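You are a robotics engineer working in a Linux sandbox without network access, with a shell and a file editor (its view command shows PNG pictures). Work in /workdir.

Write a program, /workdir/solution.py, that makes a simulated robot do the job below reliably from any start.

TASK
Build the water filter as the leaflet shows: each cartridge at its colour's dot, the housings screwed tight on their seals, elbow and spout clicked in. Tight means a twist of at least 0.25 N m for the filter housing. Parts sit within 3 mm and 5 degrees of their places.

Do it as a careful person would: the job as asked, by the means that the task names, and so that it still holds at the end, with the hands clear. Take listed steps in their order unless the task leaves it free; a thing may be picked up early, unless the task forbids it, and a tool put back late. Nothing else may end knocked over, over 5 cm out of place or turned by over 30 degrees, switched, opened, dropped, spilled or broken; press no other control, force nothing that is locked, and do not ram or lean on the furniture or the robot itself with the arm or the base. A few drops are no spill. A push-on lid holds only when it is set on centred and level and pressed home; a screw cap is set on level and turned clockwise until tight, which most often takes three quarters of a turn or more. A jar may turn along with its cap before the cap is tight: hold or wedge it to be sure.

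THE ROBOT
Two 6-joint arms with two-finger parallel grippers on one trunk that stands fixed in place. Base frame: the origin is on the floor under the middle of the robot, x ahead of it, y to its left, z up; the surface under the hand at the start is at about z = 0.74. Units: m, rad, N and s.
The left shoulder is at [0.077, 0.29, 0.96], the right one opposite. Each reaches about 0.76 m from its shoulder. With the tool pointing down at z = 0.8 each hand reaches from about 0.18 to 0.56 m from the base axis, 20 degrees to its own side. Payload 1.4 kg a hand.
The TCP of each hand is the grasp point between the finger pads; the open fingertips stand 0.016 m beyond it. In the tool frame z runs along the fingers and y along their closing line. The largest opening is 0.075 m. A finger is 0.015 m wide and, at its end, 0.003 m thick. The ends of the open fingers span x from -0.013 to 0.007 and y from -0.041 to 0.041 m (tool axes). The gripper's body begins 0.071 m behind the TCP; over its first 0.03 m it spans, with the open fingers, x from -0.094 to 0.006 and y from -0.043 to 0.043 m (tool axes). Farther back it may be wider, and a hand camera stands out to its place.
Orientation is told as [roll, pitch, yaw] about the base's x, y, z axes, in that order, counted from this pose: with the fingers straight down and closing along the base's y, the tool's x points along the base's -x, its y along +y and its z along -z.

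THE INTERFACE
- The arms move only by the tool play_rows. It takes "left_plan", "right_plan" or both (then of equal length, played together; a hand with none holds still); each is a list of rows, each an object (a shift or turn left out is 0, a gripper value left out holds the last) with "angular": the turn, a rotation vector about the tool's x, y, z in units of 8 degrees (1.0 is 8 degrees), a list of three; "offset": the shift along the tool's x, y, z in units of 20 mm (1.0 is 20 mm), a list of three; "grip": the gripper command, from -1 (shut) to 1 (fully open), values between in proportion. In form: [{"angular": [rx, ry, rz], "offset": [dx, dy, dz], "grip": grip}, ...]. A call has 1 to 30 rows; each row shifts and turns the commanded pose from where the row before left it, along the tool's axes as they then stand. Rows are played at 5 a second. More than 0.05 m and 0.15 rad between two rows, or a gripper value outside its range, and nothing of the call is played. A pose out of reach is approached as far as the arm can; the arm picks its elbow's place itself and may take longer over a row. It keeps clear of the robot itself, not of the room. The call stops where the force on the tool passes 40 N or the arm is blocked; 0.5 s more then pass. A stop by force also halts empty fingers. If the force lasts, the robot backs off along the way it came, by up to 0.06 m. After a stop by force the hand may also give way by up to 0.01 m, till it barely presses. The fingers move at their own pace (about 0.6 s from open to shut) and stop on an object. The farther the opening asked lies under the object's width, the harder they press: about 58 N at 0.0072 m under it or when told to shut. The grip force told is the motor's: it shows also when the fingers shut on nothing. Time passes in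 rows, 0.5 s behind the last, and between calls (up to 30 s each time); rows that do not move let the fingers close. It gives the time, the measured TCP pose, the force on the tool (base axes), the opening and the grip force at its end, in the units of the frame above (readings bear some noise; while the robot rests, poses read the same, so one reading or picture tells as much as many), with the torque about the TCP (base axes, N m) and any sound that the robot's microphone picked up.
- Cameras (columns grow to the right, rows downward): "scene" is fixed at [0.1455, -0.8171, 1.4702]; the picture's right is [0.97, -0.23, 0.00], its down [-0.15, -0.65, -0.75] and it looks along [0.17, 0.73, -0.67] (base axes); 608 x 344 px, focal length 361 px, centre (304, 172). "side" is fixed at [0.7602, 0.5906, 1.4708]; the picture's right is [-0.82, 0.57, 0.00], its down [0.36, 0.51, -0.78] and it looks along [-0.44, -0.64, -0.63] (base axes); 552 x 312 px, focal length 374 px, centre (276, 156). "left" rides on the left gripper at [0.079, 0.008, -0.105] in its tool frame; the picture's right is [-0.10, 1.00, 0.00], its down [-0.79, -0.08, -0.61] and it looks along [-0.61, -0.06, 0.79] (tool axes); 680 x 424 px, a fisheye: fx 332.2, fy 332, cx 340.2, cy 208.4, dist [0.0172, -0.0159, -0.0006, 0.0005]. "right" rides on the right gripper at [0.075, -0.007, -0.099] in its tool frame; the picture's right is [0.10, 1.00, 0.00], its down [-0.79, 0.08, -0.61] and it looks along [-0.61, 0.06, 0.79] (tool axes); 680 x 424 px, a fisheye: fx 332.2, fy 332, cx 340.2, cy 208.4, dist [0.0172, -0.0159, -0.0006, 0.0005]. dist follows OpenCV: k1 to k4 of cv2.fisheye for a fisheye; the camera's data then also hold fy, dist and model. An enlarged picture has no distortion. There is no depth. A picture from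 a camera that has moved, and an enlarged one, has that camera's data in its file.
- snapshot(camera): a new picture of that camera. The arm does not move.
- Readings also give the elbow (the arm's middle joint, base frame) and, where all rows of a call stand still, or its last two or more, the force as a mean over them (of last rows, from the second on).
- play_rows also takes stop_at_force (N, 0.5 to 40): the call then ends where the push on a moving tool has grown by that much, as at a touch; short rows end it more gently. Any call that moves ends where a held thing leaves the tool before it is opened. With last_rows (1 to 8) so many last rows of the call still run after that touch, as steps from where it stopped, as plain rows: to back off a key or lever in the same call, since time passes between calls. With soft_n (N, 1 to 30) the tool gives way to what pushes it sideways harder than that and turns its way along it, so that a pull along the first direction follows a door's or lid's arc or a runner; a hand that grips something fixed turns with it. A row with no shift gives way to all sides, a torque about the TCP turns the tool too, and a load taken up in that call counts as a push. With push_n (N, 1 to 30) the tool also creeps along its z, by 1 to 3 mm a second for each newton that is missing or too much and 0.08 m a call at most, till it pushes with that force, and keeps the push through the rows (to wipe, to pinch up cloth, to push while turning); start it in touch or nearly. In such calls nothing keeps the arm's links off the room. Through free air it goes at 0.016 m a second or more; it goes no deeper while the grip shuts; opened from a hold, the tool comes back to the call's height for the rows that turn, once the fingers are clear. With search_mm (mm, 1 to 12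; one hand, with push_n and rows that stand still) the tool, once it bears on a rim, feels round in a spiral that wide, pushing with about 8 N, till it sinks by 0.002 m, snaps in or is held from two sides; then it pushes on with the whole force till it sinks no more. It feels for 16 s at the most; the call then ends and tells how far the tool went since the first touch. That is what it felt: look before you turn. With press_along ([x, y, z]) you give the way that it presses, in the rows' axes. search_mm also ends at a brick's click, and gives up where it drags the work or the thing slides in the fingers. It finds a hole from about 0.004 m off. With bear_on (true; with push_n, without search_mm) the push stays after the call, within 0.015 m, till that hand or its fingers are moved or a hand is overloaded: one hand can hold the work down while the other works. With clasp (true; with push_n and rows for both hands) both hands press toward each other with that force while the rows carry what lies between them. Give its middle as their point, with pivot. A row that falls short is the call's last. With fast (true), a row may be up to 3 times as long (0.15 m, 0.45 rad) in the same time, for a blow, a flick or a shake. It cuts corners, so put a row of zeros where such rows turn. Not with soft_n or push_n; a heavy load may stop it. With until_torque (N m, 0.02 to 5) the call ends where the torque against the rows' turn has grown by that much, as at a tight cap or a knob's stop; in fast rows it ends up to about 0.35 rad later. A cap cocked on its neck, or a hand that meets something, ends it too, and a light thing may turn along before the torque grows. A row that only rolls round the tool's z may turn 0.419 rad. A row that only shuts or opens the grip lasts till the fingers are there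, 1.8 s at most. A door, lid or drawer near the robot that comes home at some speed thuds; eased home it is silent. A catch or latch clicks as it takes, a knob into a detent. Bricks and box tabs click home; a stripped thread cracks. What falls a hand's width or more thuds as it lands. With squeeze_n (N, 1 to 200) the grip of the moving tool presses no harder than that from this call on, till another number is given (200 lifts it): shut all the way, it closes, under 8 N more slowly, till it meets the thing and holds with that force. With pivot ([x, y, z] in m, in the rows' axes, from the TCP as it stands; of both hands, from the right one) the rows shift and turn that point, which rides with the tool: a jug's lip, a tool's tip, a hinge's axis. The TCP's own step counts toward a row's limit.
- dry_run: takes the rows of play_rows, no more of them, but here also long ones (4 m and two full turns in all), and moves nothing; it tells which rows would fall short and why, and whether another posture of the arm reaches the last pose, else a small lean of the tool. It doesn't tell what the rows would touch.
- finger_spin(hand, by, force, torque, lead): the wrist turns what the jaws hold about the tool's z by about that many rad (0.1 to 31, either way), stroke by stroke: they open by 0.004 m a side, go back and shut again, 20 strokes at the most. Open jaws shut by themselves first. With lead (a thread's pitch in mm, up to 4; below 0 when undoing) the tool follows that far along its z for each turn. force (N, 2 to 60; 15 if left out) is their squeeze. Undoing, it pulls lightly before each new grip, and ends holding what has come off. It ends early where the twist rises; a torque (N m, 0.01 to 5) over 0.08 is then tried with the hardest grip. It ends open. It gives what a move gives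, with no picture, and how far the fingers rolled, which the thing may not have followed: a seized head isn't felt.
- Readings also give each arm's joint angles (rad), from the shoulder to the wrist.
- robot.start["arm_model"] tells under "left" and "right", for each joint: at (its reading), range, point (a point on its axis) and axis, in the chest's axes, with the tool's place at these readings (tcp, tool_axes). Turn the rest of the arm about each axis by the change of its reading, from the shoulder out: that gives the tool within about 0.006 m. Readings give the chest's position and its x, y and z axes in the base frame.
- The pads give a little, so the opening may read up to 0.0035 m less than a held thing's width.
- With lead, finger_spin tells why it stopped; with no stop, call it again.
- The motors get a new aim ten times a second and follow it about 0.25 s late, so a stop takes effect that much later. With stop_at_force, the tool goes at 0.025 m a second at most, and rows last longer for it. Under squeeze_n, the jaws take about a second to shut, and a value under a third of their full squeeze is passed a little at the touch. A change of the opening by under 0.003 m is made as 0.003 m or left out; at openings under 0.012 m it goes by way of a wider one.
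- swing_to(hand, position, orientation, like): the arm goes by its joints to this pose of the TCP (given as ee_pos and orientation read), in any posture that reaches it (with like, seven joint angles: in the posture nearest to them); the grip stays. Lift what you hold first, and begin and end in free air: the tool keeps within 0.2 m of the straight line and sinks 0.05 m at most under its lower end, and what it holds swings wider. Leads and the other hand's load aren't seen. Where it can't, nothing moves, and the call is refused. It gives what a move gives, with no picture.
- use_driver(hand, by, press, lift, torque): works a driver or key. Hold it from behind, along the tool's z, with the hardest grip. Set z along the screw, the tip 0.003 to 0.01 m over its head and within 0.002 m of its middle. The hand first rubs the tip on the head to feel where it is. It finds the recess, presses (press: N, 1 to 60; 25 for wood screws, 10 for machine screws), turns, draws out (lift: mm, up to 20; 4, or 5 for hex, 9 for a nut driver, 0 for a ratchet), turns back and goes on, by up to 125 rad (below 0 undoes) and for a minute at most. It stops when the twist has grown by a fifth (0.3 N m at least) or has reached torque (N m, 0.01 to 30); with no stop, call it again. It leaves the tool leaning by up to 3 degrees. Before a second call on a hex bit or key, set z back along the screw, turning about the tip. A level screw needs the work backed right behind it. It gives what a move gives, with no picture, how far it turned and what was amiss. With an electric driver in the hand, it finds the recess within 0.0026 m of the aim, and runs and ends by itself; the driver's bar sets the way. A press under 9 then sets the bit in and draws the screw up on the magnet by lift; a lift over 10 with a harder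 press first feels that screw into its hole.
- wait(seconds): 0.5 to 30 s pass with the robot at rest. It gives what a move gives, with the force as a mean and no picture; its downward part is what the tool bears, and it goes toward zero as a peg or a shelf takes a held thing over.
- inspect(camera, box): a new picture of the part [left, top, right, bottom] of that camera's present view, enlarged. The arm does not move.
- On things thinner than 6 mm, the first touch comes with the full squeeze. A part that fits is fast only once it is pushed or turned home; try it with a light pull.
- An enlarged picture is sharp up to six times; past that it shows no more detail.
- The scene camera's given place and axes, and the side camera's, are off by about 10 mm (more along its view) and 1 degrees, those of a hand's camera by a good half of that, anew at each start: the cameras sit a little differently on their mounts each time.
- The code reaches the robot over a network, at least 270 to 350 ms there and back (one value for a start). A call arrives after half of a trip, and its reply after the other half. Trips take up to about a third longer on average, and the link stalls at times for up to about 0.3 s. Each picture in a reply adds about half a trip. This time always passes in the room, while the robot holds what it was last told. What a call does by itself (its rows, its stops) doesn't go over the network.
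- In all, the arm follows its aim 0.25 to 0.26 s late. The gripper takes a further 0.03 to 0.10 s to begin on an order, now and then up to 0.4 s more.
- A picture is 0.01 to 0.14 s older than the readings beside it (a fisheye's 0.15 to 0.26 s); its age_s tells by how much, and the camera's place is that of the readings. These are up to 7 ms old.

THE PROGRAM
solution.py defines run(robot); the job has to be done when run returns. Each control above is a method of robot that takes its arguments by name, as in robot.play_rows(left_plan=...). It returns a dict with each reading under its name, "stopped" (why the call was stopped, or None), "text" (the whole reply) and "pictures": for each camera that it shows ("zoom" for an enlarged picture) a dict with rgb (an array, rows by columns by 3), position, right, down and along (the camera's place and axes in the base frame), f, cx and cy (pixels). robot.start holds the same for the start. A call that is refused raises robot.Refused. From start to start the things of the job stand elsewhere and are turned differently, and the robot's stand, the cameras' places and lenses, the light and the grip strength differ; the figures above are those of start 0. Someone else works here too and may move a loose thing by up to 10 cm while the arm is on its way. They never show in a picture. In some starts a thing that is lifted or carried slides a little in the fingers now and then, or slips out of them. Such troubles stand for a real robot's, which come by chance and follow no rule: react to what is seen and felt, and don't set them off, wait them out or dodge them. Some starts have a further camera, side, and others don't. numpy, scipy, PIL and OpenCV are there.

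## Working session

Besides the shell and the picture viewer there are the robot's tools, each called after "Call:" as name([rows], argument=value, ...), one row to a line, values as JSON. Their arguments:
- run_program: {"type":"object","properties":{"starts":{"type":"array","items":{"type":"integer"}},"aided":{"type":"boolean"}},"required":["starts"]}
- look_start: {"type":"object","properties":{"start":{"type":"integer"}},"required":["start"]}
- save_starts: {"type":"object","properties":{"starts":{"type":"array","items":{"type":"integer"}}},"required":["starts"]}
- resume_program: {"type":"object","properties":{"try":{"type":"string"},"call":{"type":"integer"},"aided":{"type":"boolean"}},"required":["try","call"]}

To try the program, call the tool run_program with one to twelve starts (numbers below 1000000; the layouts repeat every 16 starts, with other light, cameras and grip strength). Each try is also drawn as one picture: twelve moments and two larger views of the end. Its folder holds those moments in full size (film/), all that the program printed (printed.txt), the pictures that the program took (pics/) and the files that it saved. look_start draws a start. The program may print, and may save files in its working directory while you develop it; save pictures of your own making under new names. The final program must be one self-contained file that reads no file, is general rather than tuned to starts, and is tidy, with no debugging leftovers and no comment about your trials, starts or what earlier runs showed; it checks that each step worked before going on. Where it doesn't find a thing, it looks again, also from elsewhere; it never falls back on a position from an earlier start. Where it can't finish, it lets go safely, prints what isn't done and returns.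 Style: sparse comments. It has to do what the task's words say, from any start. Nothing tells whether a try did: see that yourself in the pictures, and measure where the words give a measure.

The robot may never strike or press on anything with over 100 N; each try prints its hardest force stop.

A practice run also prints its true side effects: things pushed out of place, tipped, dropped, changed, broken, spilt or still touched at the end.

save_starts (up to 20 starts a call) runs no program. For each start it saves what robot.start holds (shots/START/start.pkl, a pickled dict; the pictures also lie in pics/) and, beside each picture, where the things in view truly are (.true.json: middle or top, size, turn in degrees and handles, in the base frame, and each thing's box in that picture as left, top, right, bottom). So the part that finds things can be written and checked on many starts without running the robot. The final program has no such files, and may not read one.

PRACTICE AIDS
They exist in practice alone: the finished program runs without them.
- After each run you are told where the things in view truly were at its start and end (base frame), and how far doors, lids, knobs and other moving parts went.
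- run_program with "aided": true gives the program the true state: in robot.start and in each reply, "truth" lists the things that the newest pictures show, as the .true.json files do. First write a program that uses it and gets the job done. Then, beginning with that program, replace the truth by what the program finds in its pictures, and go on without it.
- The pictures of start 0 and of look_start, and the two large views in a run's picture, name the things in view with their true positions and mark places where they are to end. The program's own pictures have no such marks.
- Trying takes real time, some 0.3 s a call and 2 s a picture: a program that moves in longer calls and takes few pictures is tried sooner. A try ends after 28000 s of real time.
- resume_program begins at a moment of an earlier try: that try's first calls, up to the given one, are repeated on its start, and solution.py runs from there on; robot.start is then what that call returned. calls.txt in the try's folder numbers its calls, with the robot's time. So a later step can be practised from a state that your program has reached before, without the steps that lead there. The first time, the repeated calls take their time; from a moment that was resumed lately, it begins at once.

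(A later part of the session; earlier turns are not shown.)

```bash
cd /workdir && cat src/a_core.py src/f_rig.py
```

```text
from itertools import islice

import cv2
import numpy as np
from scipy.ndimage import maximum_filter1d, minimum_filter1d
from scipy.spatial.transform import Rotation

TABLE, BACK = 0.74, 0.04
EX, EY, EZ = np.eye(3)
DOWN = np.diag([-1.0, 1.0, -1.0])
HANDS = ('left', 'right')


# ---------------------------------------------------------------- geometry

def unit(v):
    v = np.asarray(v, float)
    return v / (np.linalg.norm(v, axis=-1, keepdims=True) + 1e-12)


def norm(v):
    return float(np.linalg.norm(v))


def dot(a, b):
    return (a * b).sum(-1)


def rot(v):
    v = np.asarray(v, float)
    if v.ndim == 1:
        return cv2.Rodrigues(v.reshape(3, 1))[0]
    return Rotation.from_rotvec(v.reshape(-1, 3)).as_matrix().reshape(v.shape + (3,))


def rotvec(R):
    return Rotation.from_matrix(R[..., :3, :3]).as_rotvec()


def pose(R=None, p=(0, 0, 0)):
    R, p = np.eye(3) if R is None else np.asarray(R, float), np.asarray(p, float)
    T = np.zeros(np.broadcast_shapes(R.shape[:-2], p.shape[:-1]) + (4, 4))
    T[..., :3, :3], T[..., :3, 3], T[..., 3, 3] = R, p, 1
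    return T


def shift(p):
    return pose(None, p)


def spin(angle, axis=EZ):
    return pose(rot(np.asarray(angle, float)[..., None] * axis))


def inv(T):
    R = np.swapaxes(T[..., :3, :3], -1, -2)
    return pose(R, -(R @ T[..., :3, 3:])[..., 0])


def apply(T, p):
    """Points under a pose; several poses put their index first."""
    p = np.asarray(p, float)
    turned = p @ np.swapaxes(T[..., :3, :3], -1, -2)
    return turned + (T[..., :3, 3] if p.ndim == 1 else T[..., None, :3, 3])


def wrap(a):
    return (a + np.pi) % (2 * np.pi) - np.pi


def nudge(x):
    """A pose from a shift and a rotation vector."""
    return pose(rot(x[3:6]), x[:3])


def frame(z, x, p=(0, 0, 0)):
    """The pose with this z axis whose x axis lies nearest to x."""
    z = unit(z)
    y = unit(np.cross(z, x))
    x = np.cross(y, z)
    return pose(np.stack(np.broadcast_arrays(x, y, z), -1), p)


def tool_down(p, yaw=0.0, pitch=0.0):
    """Fingers down; a positive pitch swings them forward, away from the camera."""
    return shift(p) @ spin(yaw) @ spin(pitch, -EY) @ pose(DOWN)


def backed(tool, distance=BACK):
    return tool @ shift(-distance * EZ)


def raised(T, height):
    return shift(height * EZ) @ T


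def blend(A, B, t):
    t = np.asarray(t, float)[..., None]
    R = A[:3, :3] @ rot(t * rotvec(A[:3, :3].T @ B[:3, :3]))
    return pose(R, A[:3, 3] + t * (B[:3, 3] - A[:3, 3]))


def gap(A, B):
    """Distance and angle between two poses."""
    return norm(A[:3, 3] - B[:3, 3]), norm(rotvec(A[:3, :3].T @ B[:3, :3]))


def angle_about(axis, a, b):
    return np.arctan2(dot(axis, np.cross(a, b)), dot(a, b) - dot(axis, a) * dot(axis, b))


def turned(v, axis, angle):
    c, s = np.cos(angle)[..., None], np.sin(angle)[..., None]
    return v * c + np.cross(axis, v) * s + axis * dot(axis, v)[..., None] * (1 - c)


def ramp(x, low, high):
    return np.clip((x - low) / (high - low), 0, 1)


def grid(*values):
    return [g.ravel() for g in np.meshgrid(*values, indexing='ij')]


class Chain:
    """Kinematics of one arm: a yaw, three parallel pitches and a two-axis wrist."""
    USED = [0, 1, 3, 4, 5, 6]

    def __init__(self, model, chest):
        pick = lambda key: np.array(model[key], float)[self.USED]
        self.q0, self.limits = pick('at'), pick('range')
        self.point = apply(chest, pick('point'))
        self.axis = unit(pick('axis') @ chest[:3, :3].T)
        R = Rotation.from_matrix(np.array(model['tool_axes']).T).as_matrix()
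        self.home = chest @ pose(R, model['tcp'])
        self.wrist = self.point[5] + self.axis[5] * (self.axis[5] @ (self.point[4] - self.point[5]))

    def frames(self, q):
        out, T = [], np.eye(4)
        for i in range(6):
            R = rot((q[..., i, None] - self.q0[i]) * self.axis[i])
            T = T @ pose(R, self.point[i] - R @ self.point[i])
            out.append(T)
        return out

    def fk(self, q):
        return self.frames(np.asarray(q, float))[-1] @ self.home

    def axes(self, q):
        """A point on each joint's axis, and the axis."""
        F = np.stack(self.frames(q), -3)
        turn = lambda v: (F[..., :3, :3] @ v[:, :, None])[..., 0]
        return turn(self.point) + F[..., :3, 3], turn(self.axis)

    def jacobian(self, q, at):
        points, axes = self.axes(q)
        return np.hstack([np.cross(axes, at - points), axes]).T

    def ik(self, T):
        """Elbow-up joint angles; not a number where the pose is too far away."""
        ax, pt, n = self.axis, self.point, self.axis[1]
        G = T @ inv(self.home)
        wrist = apply(G, self.wrist) - pt[0]
        yaw = angle_about(ax[0], self.wrist - pt[0], wrist)
        wrist, z, x = (turned(v, ax[0], -yaw) for v in (wrist, G[..., :3, :3] @ ax[5], G[..., :3, :3] @ ax[4]))
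        sense = np.sign(np.cross(ax[4], ax[5]) @ n)
        side = sense * (np.arcsin(np.clip(z @ n, -1, 1)) - np.arcsin(ax[5] @ n))
        total = angle_about(n, turned(ax[5], ax[4], side), z)
        roll = angle_about(ax[5], ax[4], turned(turned(x, n, -total), ax[4], -side))
        flat = lambda v: v - n * dot(n, v)[..., None]
        goal = flat(wrist + pt[0] + turned(pt[3] - self.wrist, n, total) - pt[1])
        upper, fore = flat(pt[2] - pt[1]), flat(pt[3] - pt[2])
        c = (dot(goal, goal) - upper @ upper - fore @ fore) / (2 * norm(upper) * norm(fore))
        bend = angle_about(n, upper, fore)
        elbow = np.sign(bend) * np.arccos(np.where(np.abs(c) > 1, np.nan, c)) - bend
        lift = angle_about(n, upper + turned(fore, n, elbow), goal)
        d = np.stack([yaw, lift, elbow, total - lift - elbow, side, roll], -1)
        mid = self.limits.mean(1)
        return mid + wrap(self.q0 + d - mid)

    def margin(self, q):
        """Least distance of a joint from its end (rad); negative where out of reach."""
        room = np.minimum(q - self.limits[:, 0], self.limits[:, 1] - q) - [0, 0, 0.45, 0, 0.15, 0]
        return np.nan_to_num(room.min(-1), nan=-1.0)


# ---------------------------------------------------------------- moving

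class Trouble(Exception):
    """A step did not go as planned."""


class Stopped(Trouble):
    """The robot ended a move at a force or a torque."""


class Short(Trouble):
    """The robot did not go all the way."""


class Lost(Trouble):
    """A thing is not where it was taken to be."""

    def __init__(self, thing, why='is not where it was'):
        super().__init__(f'the {thing.name} {why}')
        self.thing = thing


class Rig:
    """The robot's controls, in terms of true poses."""

    def __init__(self, robot):
        self.robot = robot
        self.left, self.right = self.arms = [Arm(name, robot.start) for name in HANDS]
        self.rng = np.random.default_rng(1)
        self.heard = ''

    def other(self, arm):
        return self.right if arm is self.left else self.left

    def call(self, control, moving=None, **arguments):
        try:
            reply = getattr(self.robot, control)(**arguments)
        except self.robot.Refused as refusal:
            raise Trouble(f'{control} was refused: {refusal}')
        self.heard += str(reply.get('heard', ''))
        stopped = reply.get('stopped') or ''
        if 'left_ee_pos' in reply:
            for arm in self.arms:
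                arm.read(reply)
        if stopped and moving:
            moving.aim, moving.sense, moving.torque = moving.reading.copy(), np.zeros(6), np.zeros(6)
        for arm in self.arms:
            if arm.held and (arm.width < 0.4 * arm.span or arm is moving and 'left the tool' in stopped):
                part, arm.held = arm.held, None
                raise Lost(part, 'slipped out of the fingers')
        if stopped and moving:
            raise Stopped(f'the {moving.name} arm was {stopped}')
        return reply

    def rows(self, arm, aims):
        T = arm.chain.fk(np.vstack([arm.aim, aims]))
        steps = inv(T[:-1]) @ T[1:]
        return [{'offset': (D[:3, 3] / 0.02).tolist(), 'angular': (rotvec(D) / np.radians(8)).tolist()}
                for D in steps]

    def split(self, arm, aims, step, turn):
        """The same way in rows that are no longer than this."""
        out, last = [], arm.aim
        for aim in aims:
            T = arm.chain.fk(np.linspace(last, aim, 9))
            D = inv(T[:-1]) @ T[1:]
            size = max(np.linalg.norm(D[:, :3, 3], axis=1).max() / step, np.linalg.norm(rotvec(D), axis=1).max() / turn)
            out.extend(np.linspace(last, aim, int(8 * size) + 2)[1:])
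            last = aim
        return np.array(out)

    def play(self, arm, aims, step=0.035, turn=0.135, **options):
        """Commands these joint angles one after the other."""
        aims = self.split(arm, aims, step, turn)
        for first in range(0, len(aims), 30):
            part = aims[first:first + 30]
            rows, arm.aim = self.rows(arm, part), part[-1]
            reply = self.call('play_rows', arm, **{arm.name + '_plan': rows}, **options)
            if 'out of reach' in reply['text']:
                arm.aim = arm.reading + np.clip(arm.aim - arm.reading, -BAND, BAND)
                raise Short(f'the {arm.name} arm fell short')
        return reply

    def follow(self, arm, way, free=True, torque=0.0, **options):
        """Goes along true joint angles, leading each joint by its friction and by the torque that it is to give.

        free: nothing is touched, so what the arm falls short by is made up for in the next move.
        """
        way = np.atleast_2d(way)
        if np.isnan(way).any():
            raise Trouble(f'a pose is out of reach of the {arm.name} arm')
        aims, last = [], arm.q
        for q, arm.torque in zip(way, np.broadcast_to(torque, way.shape)):
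            moved = np.abs(q - last) > 0.0015
            arm.sense, last = np.where(moved, np.sign(q - last), arm.sense), np.where(moved, q, last)
            aims.append(q - arm.error(q, arm.sense) + arm.sense * BAND + arm.torque / STIFFNESS)
        reply = self.play(arm, aims, **options)
        if free:
            arm.aim = arm.aim + 0.6 * np.clip(arm.q - way[-1], -0.04, 0.04)
        return reply

    def line(self, arm, goal, step=0.012, turn=0.1, **options):
        start = arm.T
        distance, angle = gap(start, goal)
        n = int(max(distance / step, angle / turn)) + 1
        return self.follow(arm, arm.chain.ik(blend(start, goal, np.arange(1, n + 1) / n)), **options)

    def settle(self, arm, goal, way, within=0.001, point=(0, 0, 0), tries=4):
        """Comes up to a pose along this way again and again, till this point of the tool is where goal has it."""
        q, aim = arm.chain.ik(goal), apply(goal, point)
        run_up = q - arm.chain.ik(shift(-0.005 * way) @ goal)
        run_up = np.where(run_up < 0, -1, 1) * np.maximum(np.abs(run_up), BAND)
        for _ in range(tries):
            miss = apply(arm.T, point) - aim
            if norm(miss - 0.6 * way * (way @ miss)) < within and gap(arm.T, goal)[1] < 0.015:
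                break
            self.follow(arm, q - run_up * np.array([[1], [1], [0.5], [0]]))
        return norm(apply(arm.T, point) - aim)

    def grip(self, arm, width, squeeze=200):
        row = {'grip': float(np.clip(2 * width / OPEN - 1, -1, 1))}
        return self.call('play_rows', arm, **{arm.name + '_plan': [row]}, squeeze_n=squeeze)

    def look(self, arm, at=None, size=0.1):
        """A picture of the hand's camera; with at, enlarged to show size metres round that point."""
        camera = arm.T @ arm.mount
        if at is None:
            pic = self.call('snapshot', camera=arm.name)['pictures'][arm.name]
        else:
            p = apply(inv(camera), at)
            half = np.clip(arm.lens.f[0] * np.arctan(size / norm(p)), 40, 190)
            middle = np.clip(arm.lens.pixel(p), half, [arm.lens.w - half, arm.lens.h - half])
            part = [int(round(v)) for v in np.r_[middle - half, middle + half]]
            pic = self.call('inspect', camera=arm.name, box=part)['pictures']['zoom']
        view = View(pic)
        view.arm, view.reading, view.sense, view.width, view.T = arm, arm.reading, arm.sense, arm.width, camera
        block_gripper(view, inv(arm.mount), arm.width)
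        other = self.other(arm)
        block_gripper(view, inv(camera) @ other.T, other.width)
        places, radii = other.balls(other.q, load=np.zeros((0, 4)))
        block_balls(view, places[radii > 0.014], radii[radii > 0.014])
        return view
```

```bash
cd /workdir && cat src/e_arm.py src/e_parts.py
```

```text
# ---------------------------------------------------------------- the arms

OPEN = 0.075
BAND = np.array([3.3, 12.5, 9, 9.5, 6, 5.5]) * 1e-3
STIFFNESS = np.array([80.0, 80, 80, 10, 10, 10])
FRICTION = BAND * STIFFNESS
FLEX = np.array([0, 0.3, 0.3, 5, 5, 5]) * 1e-3
BACKLASH = np.array([2.5, 1.5, 0.4, 0.4, 1.0, 0.5]) * 1e-3

# Balls round the links: the link, its place before and over the shoulder with all joints at zero, radius.
LINK_BALLS = np.array([
    [0, -0.02, -0.04, 0.05], [0, 0, 0, 0.05], [1, 0, 0.07, 0.045], [1, 0, 0.14, 0.045], [1, 0, 0.2, 0.048],
    [1, 0, 0.264, 0.058], [2, -0.05, 0.28, 0.052], [2, -0.06, 0.34, 0.043], [2, -0.06, 0.4, 0.043],
    [2, -0.06, 0.455, 0.043], [2, -0.06, 0.509, 0.048], [3, -0.085, 0.545, 0.038], [3, -0.112, 0.583, 0.044],
    [3, -0.06, 0.583, 0.044]])
LINK_MASS = np.array([0, 0, 0.3, 0.3, 0.3, 0.3, 0.2, 0.2, 0.2, 0.2, 0.2, 0.2, 0.25, 0.4])
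# Balls in a finger: x, distance behind its inner face, z, radius.
FINGER_BALLS = np.array([[x, y, z, r] for z, y, r, xs in (
    (0.0135, 0.001, 0.0025, (0.004, -0.0035)), (0.005, 0.0015, 0.0032, (0.003, -0.005, -0.012)),
    (-0.004, 0.003, 0.004, (0.002, -0.009, -0.02)), (-0.015, 0.0045, 0.005, (0.001, -0.013, -0.027)),
    (-0.027, 0.008, 0.007, (-0.001, -0.018, -0.035)), (-0.042, 0.012, 0.01, (-0.004, -0.027, -0.05)),
    (-0.06, 0.016, 0.013, (-0.006, -0.033, -0.06, -0.085))) for x in xs])
BODY_BALLS = np.array(
    [[x, y, -0.082, 0.014] for x in np.linspace(-0.083, -0.005, 5) for y in (-0.032, 0.032)]
    + [[x, y, -0.086, 0.017] for x in (-0.079, -0.044, -0.009) for y in (-0.011, 0.011)]
    + [[-0.044, 0, -0.12, 0.042], [0.008, 0, -0.128, 0.016], [0.034, 0, -0.128, 0.016], [0.06, 0, -0.128, 0.016],
       [0.091, 0, -0.121, 0.032]])


def hand_balls(width):
    balls = np.vstack([FINGER_BALLS, FINGER_BALLS * [1, -1, 1, 1], BODY_BALLS])
    side = np.repeat([0.5, -0.5, 0], [len(FINGER_BALLS)] * 2 + [len(BODY_BALLS)])
    return balls[:, :3] + (side * width)[..., None] * EY, balls[:, 3]


class Arm:
    """One arm: its readings, its commanded joints, and how its true joints differ from the read ones."""

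    def __init__(self, name, start):
        self.name, self.side = name, 1 if name == 'left' else -1
        self.chest = pose(Rotation.from_matrix(np.array(start['chest axes']).T).as_matrix(), start['chest position'])
        self.model = start['arm_model'][name]
        self.chain = self.motors = Chain(self.model, self.chest)
        zero = self.chain.frames(np.zeros(6))
        shoulder = apply(zero[1], self.chain.point[1])
        self.links = [(int(k), apply(inv(zero[int(k)]), shoulder + self.chest[:3, :3] @ [x, 0, z]))
                      for k, x, z, _ in LINK_BALLS]
        self.offset, self.trim, self.flex, self.backlash = np.zeros(6), np.zeros(6), FLEX, BACKLASH
        self.read(start)
        self.lens = View(start['pictures'][name])
        self.mount = inv(self.chain.fk(self.reading)) @ self.lens.T
        self.aim, self.sense, self.torque = self.reading.copy(), np.zeros(6), np.zeros(6)
        self.held, self.grasp, self.span = None, None, 0.0

    def read(self, reply):
        q = np.array(reply[self.name + '_joint angles'])[Chain.USED]
        R = Rotation.from_euler('xyz', reply[self.name + '_orientation']).as_matrix() @ DOWN
        T = self.motors.fk(q)
        weight = np.array([3.0, 3.0, 3.0, 0.8, 0.8, 0.8]) * 1e3
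        J = self.motors.jacobian(q, T[:3, 3]) * weight[:, None]
        miss = np.r_[reply[self.name + '_ee_pos'] - T[:3, 3], rotvec(R @ T[:3, :3].T)] * weight
        self.reading = q + np.linalg.solve(J.T @ J + np.eye(6) * 1e6, J.T @ miss)
        self.width = reply[self.name + '_gripper_width']
        self.force = np.array(reply[self.name + '_force'])
        self.moment = np.array(reply[self.name + '_moment'])

    def footing(self, x):
        """A small move of the whole arm about its foot."""
        return shift(self.motors.point[0]) @ nudge(x) @ shift(-self.motors.point[0])

    def link_places(self, frames):
        return np.stack([apply(frames[k], p) for k, p in self.links], -2)

    def weight_torque(self, q):
        frames = self.chain.frames(q)
        hand = apply(frames[-1] @ self.chain.home, [-0.035, 0, -0.09])
        places = np.concatenate([self.link_places(frames), hand[..., None, :]], -2)
        borne = np.r_[LINK_MASS, 0.75] * (np.r_[LINK_BALLS[:, 0], 5] >= np.arange(6)[:, None])
        points, axes = self.chain.axes(q)
        lever = borne @ places - borne.sum(1)[:, None] * points
        return dot(np.cross(lever, -9.81 * EZ), axes)

    def error(self, q, sense):
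        """sense: the way that each joint last moved. The trim holds near the posture in which it was measured."""
        return self.offset + self.trim + self.flex * (self.weight_torque(q) - self.torque) - self.backlash * sense

    @property
    def q(self):
        return self.reading + self.error(self.reading, self.sense)

    @property
    def T(self):
        return self.chain.fk(self.q)

    def strength(self, q, at):
        """The hardest downward push at a point that the soft joints give before the robot takes the arm for blocked."""
        points, axes = self.chain.axes(q)
        lead = axes * (np.cross(axes, at - points)[..., 2] / STIFFNESS)[..., None]
        trail = np.cross(lead, self.chain.fk(q)[..., None, :3, 3] - points).sum(-2)
        return 1 / np.maximum(np.linalg.norm(trail, axis=-1) / 0.1, np.linalg.norm(lead.sum(-2), axis=-1) / 0.3)

    def balls(self, q, width=None, load=None):
        """Middles and radii of the balls round the links, the hand and its load."""
        hand, radii = hand_balls(self.width if width is None else width)
        if load is None and self.held:
            load = self.held.balls_from(self.grasp)
        if load is not None and len(load):
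            hand, radii = np.vstack([hand, load[:, :3]]), np.r_[radii, load[:, 3]]
        frames = self.chain.frames(q)
        places = np.concatenate([self.link_places(frames), apply(frames[-1] @ self.chain.home, hand)], -2)
        return places, np.r_[LINK_BALLS[:, 3], radii]


# ---------------------------------------------------------------- the room

class Solid:
    """A box (three half sizes) or a cylinder along z (radius and half length)."""

    def __init__(self, T, half):
        self.T, self.half = T, np.asarray(half, float)

    def moved(self, T):
        return Solid(T @ self.T, self.half)

    def distance(self, p):
        local = np.abs((p - self.T[:3, 3]) @ self.T[:3, :3])
        if len(self.half) == 2:
            local = np.stack([np.hypot(local[..., 0], local[..., 1]), local[..., 2]], -1)
        d = local - self.half
        return np.sqrt((np.maximum(d, 0) ** 2).sum(-1)) + np.minimum(d.max(-1), 0)


def box(low, high):
    low, high = np.asarray(low, float), np.asarray(high, float)
    return Solid(shift((low + high) / 2), (high - low) / 2)


def rod(a, b, r):
    a, b = np.asarray(a, float), np.asarray(b, float)
    return Solid(frame(b - a, [0.3, 0.9, 0.1], (a + b) / 2), [r, norm(b - a) / 2])


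def ball_gaps(a, ra, b, rb):
    """Least gap between two sets of balls, for each pose."""
    square = dot(a, a)[..., :, None] + dot(b, b)[..., None, :] - 2 * a @ np.swapaxes(b, -1, -2)
    return (np.sqrt(np.maximum(square, 0)) - ra[:, None] - rb).min((-1, -2))


def arm_gaps(a, ra, b, rb):
    """The same for the two arms, whose links the robot keeps farther apart than their hands."""
    padded = lambda r: r + 0.013 * (np.arange(len(r)) < len(LINK_BALLS))
    return ball_gaps(a, padded(ra), b, padded(rb))


def solid_gaps(places, radii, solids, far=0.05):
    """Least gap between balls and the table or these solids, for each pose."""
    flat, r = places.reshape(-1, 3), np.broadcast_to(radii, places.shape[:-1]).ravel()
    least = np.minimum(flat[:, 2] - r - TABLE, far)
    square = dot(flat, flat)
    for solid in solids:
        c = solid.T[:3, 3]
        near = np.flatnonzero(square - 2 * flat @ c + c @ c < (norm(solid.half) + r + far) ** 2)
        least[near] = np.minimum(least[near], solid.distance(flat[near]) - r[near])
    return least.reshape(places.shape[:-1]).min(-1)


TRUNK = [box([-0.08, -0.455, 0.795], [0.17, 0.455, 0.868]), rod([-0.04, 0, 0.86], [-0.04, 0, 1.7], 0.04)]


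class Space:
    """The free room of one arm among solids and the other arm."""

    def __init__(self, arm, solids, other=None, width=None, load=None):
        self.arm, self.solids, self.width, self.load = arm, TRUNK + list(solids), width, load
        self.other = other

    def clearance(self, q):
        q = np.atleast_2d(q)
        out = np.full(len(q), -1.0)
        reachable = np.flatnonzero(self.arm.chain.margin(q) > 0.02)
        for part in np.array_split(reachable, len(reachable) // 400 + 1):
            if not len(part):
                continue
            places, radii = self.arm.balls(q[part], self.width, self.load)
            least = solid_gaps(places[:, 4:], radii[4:], self.solids)
            hand = len(LINK_BALLS)
            least = np.minimum(least, ball_gaps(places[:, hand:], radii[hand:], places[:, :9], radii[:9]))
            if self.other is not None:
                least = np.minimum(least, arm_gaps(places, radii, *self.other))
            out[part] = least
        return out

    def clearance_at(self, T):
        return self.clearance(self.arm.chain.ik(T))

    def passable(self, a, b, need):
        """need: the clearance wanted at a, on the way, and at b."""
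        length = joint_length(b - a)
        t = np.linspace(0, 1, int(length / 0.015) + 3)
        wanted = np.minimum(need[1], np.minimum(need[0] + 0.15 * t * length, need[2] + 0.15 * (1 - t) * length))
        q = a + t[:, None] * (b - a)
        return all((self.clearance(q[k::4]) >= wanted[k::4]).all() for k in (2, 0, 1, 3) if k < len(q))

    def route(self, a, b, rng, room=0.02):
        """Joint waypoints of a free way from a to b, or None."""
        nodes = np.array([a, b])
        blocked, checked = set(), set()
        for batch in range(5):
            need = np.minimum(self.clearance(nodes) - 0.002, room)
            cost = joint_length(nodes[:, None] - nodes) + 0.03 + 4 * (room - need)
            for _ in range(150):
                for i, j in blocked:
                    cost[i, j] = cost[j, i] = np.inf
                way = shortest_way(cost)
                if way is None:
                    break
                for i, j in zip(way[:-1], way[1:]):
                    if (i, j) in checked:
                        continue
                    if not self.passable(nodes[i], nodes[j], (need[i], room, need[j])):
                        blocked.add((i, j))
                        break
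                    checked.add((i, j))
                else:
                    return nodes[way]
            nodes = np.vstack([nodes, self.detours(a, b, rng, room + 0.005, batch),
                               *(self.exits(end, rng, room, batch) for end in (a, b))])
        return None

    def detours(self, a, b, rng, room, wider):
        chain, n = self.arm.chain, 120
        t = np.clip(rng.uniform(-0.4, 1.4, (n, 1)), 0, 1)
        T = chain.fk(a + t * (b - a) + rng.normal(0, 0.08 * wider, (n, 6)))
        T[:, :3, 3] += (rng.normal(0, 0.02 + 0.02 * wider, (n, 3)) + EZ * rng.uniform(0, 0.16, (n, 1))
                        - T[:, :3, 2] * rng.uniform(0, 0.08, (n, 1)))
        q = chain.ik(T)
        return q[self.clearance(q) >= room][:14 + 8 * wider]

    def exits(self, q, rng, room, wider):
        """Freer postures that can be got to straight from a narrow place."""
        T, here = self.arm.chain.fk(q), self.clearance(q)[0]
        if here > room + 0.005:
            return np.zeros((0, 6))
        near = q + rng.normal(size=(200, 6)) * rng.uniform(0.02, 0.25, (200, 1))
        if not wider:
            near = self.arm.chain.ik(np.array([move(T, d) for move in (backed, raised) for d in (0.03, 0.06, 0.12)]))
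        free = self.clearance(near)
        order = [k for k in np.argsort(joint_length(near - q) - 8 * np.minimum(free, room + 0.005))[:25] if free[k] > here + 0.003]
        good = (near[k] for k in order if self.passable(q, near[k], (here - 0.002, room, free[k] - 0.002)))
        return np.reshape(list(islice(good, 3)), (-1, 6))


def joint_length(dq):
    return np.sqrt(((dq * [0.5, 0.5, 0.4, 0.25, 0.2, 0.15]) ** 2).sum(-1))


def shortest_way(cost):
    """Nodes from the first to the second."""
    total, before = cost[0].copy(), np.zeros(len(cost), int)
    for _ in range(4):
        through = total[:, None] + cost
        better = through.min(0) < total - 1e-9
        before[better], total[better] = through.argmin(0)[better], through.min(0)[better]
    if not np.isfinite(total[1]):
        return None
    way = [1]
    while way[-1]:
        way.append(int(before[way[-1]]))
    return way[::-1]


# ---------------------------------------------------------------- the things

def upright(z=0.0):
    return shift([0, 0, TABLE + z])


def lying(middle, height, side=1, slope=0.0):
    """On its side, with this point of it over the origin."""
    return upright(height) @ spin(side * np.pi / 2, EX) @ spin(slope, EX) @ shift(-np.asarray(middle, float))


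def both(axis):
    return [axis, -axis]


def about(axis, first):
    return turned(first, axis, np.radians(np.arange(0, 360, 30)))


def pinches(points, closings, along, angles, depths, width, cost=0.0):
    """Holds that close along these axes: rows of the tool's pose in the part's frame, the width, and a cost.

    At angle 0 the fingers point against along; depth is how far beyond the TCP the point lies.
    """
    points, closings, along = np.atleast_2d(points), np.atleast_2d(closings), np.asarray(along, float)
    i, k, angle, depth = grid(np.arange(len(closings)), np.arange(len(points)), np.radians(angles), depths)
    poses = frame(-along, np.cross(closings[i], -along), points[k]) @ spin(angle, EY) @ shift(0.001 * EX - depth[:, None] * EZ)
    return np.c_[poses.reshape(-1, 16), np.full(len(k), width), cost + 3000 * depth ** 2]


class Holds:
    def __init__(self, *rows):
        self.rows = np.vstack(rows)
        self.poses, self.width, self.cost = self.rows[:, :16].reshape(-1, 4, 4), self.rows[:, 16], self.rows[:, 17]

    def moved(self, T):
        return Holds(np.c_[(T @ self.poses).reshape(-1, 16), self.rows[:, 16:]])

    def costing(self, cost):
        return Holds(np.c_[self.rows[:, :17], cost])

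    def clear_of(self, solids):
        """Those in which the shut fingers touch nothing else of the part."""
        z, t, side = grid(np.linspace(0.0165, -0.03, 20), np.linspace(0, 1, 8), [0.5, -0.5])
        far = np.interp(-z, -FINGER[:, 0], FINGER[:, 2]) - 0.0015
        pads = np.stack([far + t * (FINGER_FRONT + 0.0015 - far), 0 * z, z], 1) + (side * (self.width[:, None] + 0.002))[..., None] * EY
        pads = pads @ np.swapaxes(self.poses[:, :3, :3], 1, 2) + self.poses[:, None, :3, 3]
        return Holds(self.rows[np.min([solid.distance(pads) for solid in solids], (0, 2)) > 0])


class Thing:
    """Something in the room: T is its pose, or None while it isn't known.

    rests: the poses in which it can lie at the origin, each with how far it may be turned either way.
    """
    solids, rests, colour, reach, sure = [], [], None, 0.03, 0.6

    def __init__(self, name):
        self.name, self.T, self.mounted = name, None, False

    @property
    def middle(self):
        return apply(inv(self.rests[0][0]), [0, 0, self.rests[0][0][2, 3]])


class Leaflet(Thing):
    SLOPE, WIDE, LONG = 0.63, 0.21, 0.327
    CARD = spin(SLOPE, EY)
    solids = [box([0, -WIDE, 0], [0.004, WIDE, LONG]).moved(CARD), box([0.03, -WIDE, 0], [0.3, WIDE, 0.03])]
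    rests, reach = [(upright(), 0.7)], 0.21

    def outline(self, eye):
        o, t = Outline(eye), np.linspace(0.02, 0.98, 40)[:, None]
        up = self.CARD[:3, 2]
        o.add(EY * self.WIDE * (2 * t - 1), EY, -up, LIGHT)
        for side in (1, -1):
            o.add(side * self.WIDE * EY + up * self.LONG * t[:24], up, side * EY, ANY)
        return o.table()


class Rest(Thing):
    coloured = [box([-0.125, y, 0], [0.125, y + 0.009, 0.009]) for y in (-0.019, 0.01)]
    solids = coloured + [box([x, -0.01, 0], [x + 0.012, 0.01, 0.012]) for x in (-0.125, 0.113)]
    rests, reach, colour = [(upright(), np.pi / 2)], 0.13, 'wood'

    def outline(self, eye):
        o = Outline(eye)
        for y, side in ((0.019, 1), (0.01, -1), (-0.01, 1), (-0.019, -1)):
            z = 0.001 if side * (eye[1] - y) > 0 else 0.0085
            o.add([[x, y, z] for x in np.linspace(-0.11, 0.11, 16)], EX, side * EY, WOOD)
            for end in (1, -1):
                z = 0.001 if end * eye[0] > 0.125 else 0.0085
                o.add([[0.125 * end, y - side * d, z] for d in (0.002, 0.004)], EY, end * EX, WOOD)
        return o.table()


class Part(Thing):
    """A thing to fit: its z axis points up once it is in place, from its lower end."""
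    round, squeeze, play, room, lean, foot, push = True, 40, 0.016, 0.0005, np.eye(4), 0.008, 0

    def balls_from(self, grasp):
        return np.hstack([apply(inv(grasp), self.balls[:, :3]), self.balls[:, 3:]])


def ball_ring(z, radius, r, n):
    a = np.arange(n) * 2 * np.pi / n
    return np.stack(np.broadcast_arrays((radius - r) * np.cos(a), (radius - r) * np.sin(a), z, r), 1)


def ball_row(a, b, r):
    places = np.linspace(a, b, int(norm(np.subtract(b, a)) / (1.3 * r)) + 2)
    return np.hstack([places, np.full((len(places), 1), r)])


class Seal(Part):
    OUTER, INNER, HIGH = 0.0285, 0.0245, 0.004
    balls = ball_ring(HIGH / 2, OUTER, 0.002, 16)
    solids = [rod(a[:3], b[:3], 0.002) for a, b in zip(balls, np.roll(balls, 1, 0))]
    rests, colour, coloured = [(upright(0.009), 0), (upright(), 0)], 'red', solids
    holds = Holds(pinches([0.0265, 0, 0.002], both(EX), EZ, range(-50, 25, 5), [0.0105, 0.012], 0.004))
    squeeze, play, rise, foot = 15, 0.011, 0.035, 0.02
    HELD = np.array([0.0265, 0, 0.002])
    lean = shift(HELD) @ spin(-0.19, EY) @ shift(-HELD)

    def outline(self, eye):
        o = Outline(eye)
        o.rim(EZ * (self.HIGH - 0.0003), self.OUTER, EZ, RED, 40)
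        o.rim(EZ * 0.0003, self.OUTER, -EZ, RED, 40)
        for z, side in zip((self.HIGH - 0.0003, 0.0003), ('near', 'far') if eye[2] > 0 else ('far', 'near')):
            o.circle(EZ * z, self.INNER, RED, 40, EZ, side, hole=True)
        return o.table()


class Cartridge(Part):
    RADIUS, LONG = 0.0189, 0.098
    solids = [rod(0 * EZ, LONG * EZ, RADIUS)]
    balls = np.vstack([ball_row(EZ * RADIUS, EZ * (LONG - RADIUS), RADIUS), ball_ring(0.006, RADIUS, 0.006, 6),
                       ball_ring(LONG - 0.006, RADIUS, 0.006, 6)])
    rests, reach = [(upright(), 0), (lying(EZ * LONG / 2, RADIUS), np.pi / 2)], 0.055
    holds = Holds(*(pinches(EZ * z, EX, EZ, range(-180, 180, 10), [0.0, 0.006], 2 * 0.0189, cost)
                    for z, cost in ((0.078, 0), (0.086, 0.1), (0.06, 0.2), (0.035, 0.5), (0.018, 0.5))))
    rise, foot, shade = 0.03, RADIUS, None

    def outline(self, eye):
        o, tint = Outline(eye), GREEN if self.shade == 'green' else ANY
        o.flanks(0 * EZ, EZ * self.LONG, self.RADIUS, tint, 16)
        for z, axis in ((0, -EZ), (self.LONG, EZ)):
            o.rim(EZ * z, self.RADIUS, axis, tint, 28, ANY)
            if unit(eye - EZ * z) @ axis > 0.3:
                o.circle(EZ * z, 0.0087, ANY, 14)
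        return o.table()


class Housing(Part):
    COLLAR, COLLAR_TOP, RADIUS, LONG = 0.0292, 0.02, 0.028, 0.117
    solids = [rod(EZ * COLLAR_TOP, EZ * LONG, RADIUS), rod(0 * EZ, EZ * COLLAR_TOP, COLLAR)]
    balls = np.vstack([ball_row(EZ * COLLAR, EZ * (LONG - RADIUS), RADIUS), ball_ring(0.008, COLLAR, 0.008, 8),
                       ball_ring(LONG - 0.009, RADIUS, 0.009, 8)])
    rests = [(lying(EZ * LONG / 2, 0.0287, 1, 0.012), np.pi / 2), (lying(EZ * LONG / 2, 0.0287, -1, -0.012), np.pi / 2),
             (upright(), 0), (upright(LONG) @ spin(np.pi, EX), 0)]
    colour, coloured, reach = 'clear', solids[:1], 0.07
    holds = Holds(*(pinches(EZ * z, EX, EZ, range(-180, 180, 10), [0.0, 0.007], 2 * 0.028, cost)
                    for z, cost in ((0.095, 0), (0.075, 0.1), (0.055, 0.3), (0.035, 0.5))))
    rise, foot = 0.12, COLLAR

    def outline(self, eye):
        o, top = Outline(eye), EZ * self.COLLAR_TOP
        o.rim(0 * EZ, self.COLLAR, -EZ, ANY, 36, ANY)
        o.rim(top, self.COLLAR, EZ, LIGHT, 36, ANY)
        o.flanks(0 * EZ, top, self.COLLAR, ANY, 4)
        o.solid(EZ * 0.001, top, self.COLLAR - 0.002)
        if unit(eye - top)[2] > 0.2:
            o.circle(top, 0.0247, ANY, 20)
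        o.faint = True
        o.flanks(top, EZ * 0.112, self.RADIUS, ANY, 18)
        if unit(eye - EZ * self.LONG)[2] > 0.55:
            o.rim(EZ * 0.112, self.RADIUS, EZ, ANY, 28)
        else:
            o.rim(EZ * self.LONG, 0.0248, EZ, ANY, 28)
        return o.table()


STEM_R, STEM_LONG = 0.005, 0.018


class Elbow(Part):
    RADIUS, LONG, BRANCH, OUTLET = 0.008, 0.046, 0.037, 0.022
    solids = [rod(EZ * STEM_LONG, EZ * LONG, RADIUS), rod(0 * EZ, EZ * STEM_LONG, STEM_R),
              rod(EZ * BRANCH, [OUTLET + 0.002, 0, BRANCH], RADIUS)]
    balls = np.vstack([ball_row(EZ * STEM_R, EZ * STEM_LONG, STEM_R), ball_row(EZ * 0.025, EZ * 0.039, RADIUS),
                       ball_row([0.008, 0, BRANCH], [0.017, 0, BRANCH], RADIUS)])
    rests = [(lying([0.008, 0, 0.023], 0.008, side), np.pi) for side in (1, -1)]
    round, colour, coloured = False, 'blue', solids
    AROUND, DEPTHS = range(-180, 180, 10), [0.003, 0.007, 0.01, 0.0125]
    holds = Holds(
        pinches([[0, 0, 0.036], [0.008, 0, 0.037]], both(EY), EZ, AROUND, DEPTHS, 0.016),
        pinches([0.008, 0, 0.037], both(EX), EZ, AROUND, DEPTHS, 0.032, 0.1),
        pinches(EZ * 0.024, about(EZ, EX), EZ, AROUND, DEPTHS, 0.016, 0.3),
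        pinches([0.016, 0, 0.037], about(EX, EY), EX, AROUND, DEPTHS, 0.016, 0.5),
        pinches(EZ * 0.007, about(EZ, EX), EZ, AROUND, DEPTHS, 0.01, 0.4),
        pinches(EZ * LONG / 2, both(EZ), EX, AROUND, DEPTHS, LONG, 0.3)).clear_of(solids)
    play, rise, push = 0.012, 0.03, 10

    def outline(self, eye):
        o, fork, r = Outline(eye), EZ * self.BRANCH, self.RADIUS
        for a, b, radius, n in ((EZ * 0.0015, EZ * STEM_LONG, STEM_R, 8), (EZ * STEM_LONG, EZ * 0.045, r, 10),
                                (fork + EX * 0.003, fork + EX * self.OUTLET, r, 8)):
            o.flanks(a, b, radius, BLUE, n)
            o.solid(a, b, radius - 0.0003)
        o.solid(fork, fork + EX * (self.OUTLET + 0.002), 0.006)
        o.rim(0 * EZ, 0.0038, -EZ, BLUE, 12)
        o.rim(EZ * STEM_LONG, r, -EZ, BLUE, 16)
        o.rim(EZ * self.LONG, 0.006, EZ, BLUE, 14)
        o.rim(fork + EX * self.OUTLET, r, EX, BLUE, 16)
        return o.table()


class Spout(Part):
    TUBE, COLLAR, BEND, STRAIGHT = 0.006, 0.0075, 0.042, 0.141
    ARC = EX * BEND + EZ * STRAIGHT + turned(-EX * BEND, EY, np.linspace(0, np.pi, 25)[:, None].ravel())
    NOZZLE = EX * 2 * BEND + EZ * np.array([[0.12], [0.131]])
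    PIECES = [(EZ * 0.03, EZ * STRAIGHT, TUBE), (EZ * 0.001, EZ * STEM_LONG, STEM_R), (EZ * STEM_LONG, EZ * 0.03, COLLAR),
              (NOZZLE[0], NOZZLE[1], COLLAR), (NOZZLE[1], ARC[-1], TUBE), *zip(ARC[:-1:4], ARC[4::4], [TUBE] * 6)]
    solids = [rod(*piece) for piece in PIECES]
    balls = np.vstack([ball_row(EZ * STEM_R, EZ * STEM_LONG, STEM_R), ball_row(EZ * 0.025, EZ * STRAIGHT, COLLAR),
                       np.c_[ARC[2::2], [TUBE] * 12], np.c_[NOZZLE + EZ * 0.004, [COLLAR] * 2]])
    rests = [(lying([0.042, 0, 0.095], 0.007, side, 0.01 * side), np.pi) for side in (1, -1)]
    round, reach, sure = False, 0.11, 0.5
    holds = Holds(*(pinches(EZ * z, about(EZ, EX), EZ, range(-150, 160, 10), [0.004, 0.0105], 0.012, cost)
                    for z, cost in ((0.045, 0), (0.07, 0.1), (0.1, 0.3), (0.13, 0.5)))).clear_of(solids)
    rise, push = 0.03, 10

    def outline(self, eye):
        o = Outline(eye)
        for z in (STEM_LONG, 0.03):
            o.circle(EZ * z, self.COLLAR, ANY, 12, side='near')
        o.faint = True
        for (a, b, r), n in zip(self.PIECES, (24, 8, 4, 3, 2)):
            o.flanks(a, b, r, ANY, n)
            o.solid(a, b, r - 0.0005)
        for a, b in zip(self.ARC[:-1], self.ARC[1:]):
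            o.flanks(a, b, self.TUBE, ANY, 1)
        o.rim(0 * EZ, 0.004, -EZ, ANY, 12)
        o.rim(self.NOZZLE[0], self.COLLAR, -EZ, ANY, 12)
        return o.table()


class Base(Thing):
    solids = ([box(-PLATE * [1, 1, 0], PLATE)] + [rod(p, p + EZ * PORT_TOP, PORT_R) for p in PORTS.values()]
              + [rod(p, p + EZ * z, r) for p in SEATS for z, r in ((BOSS_TOP, BOSS_R), (PEG_TOP, PEG_R))])
    rests, reach = [(upright(), np.pi / 2)], 0.185

    def outline(self, eye):
        return base_outline(eye)
```

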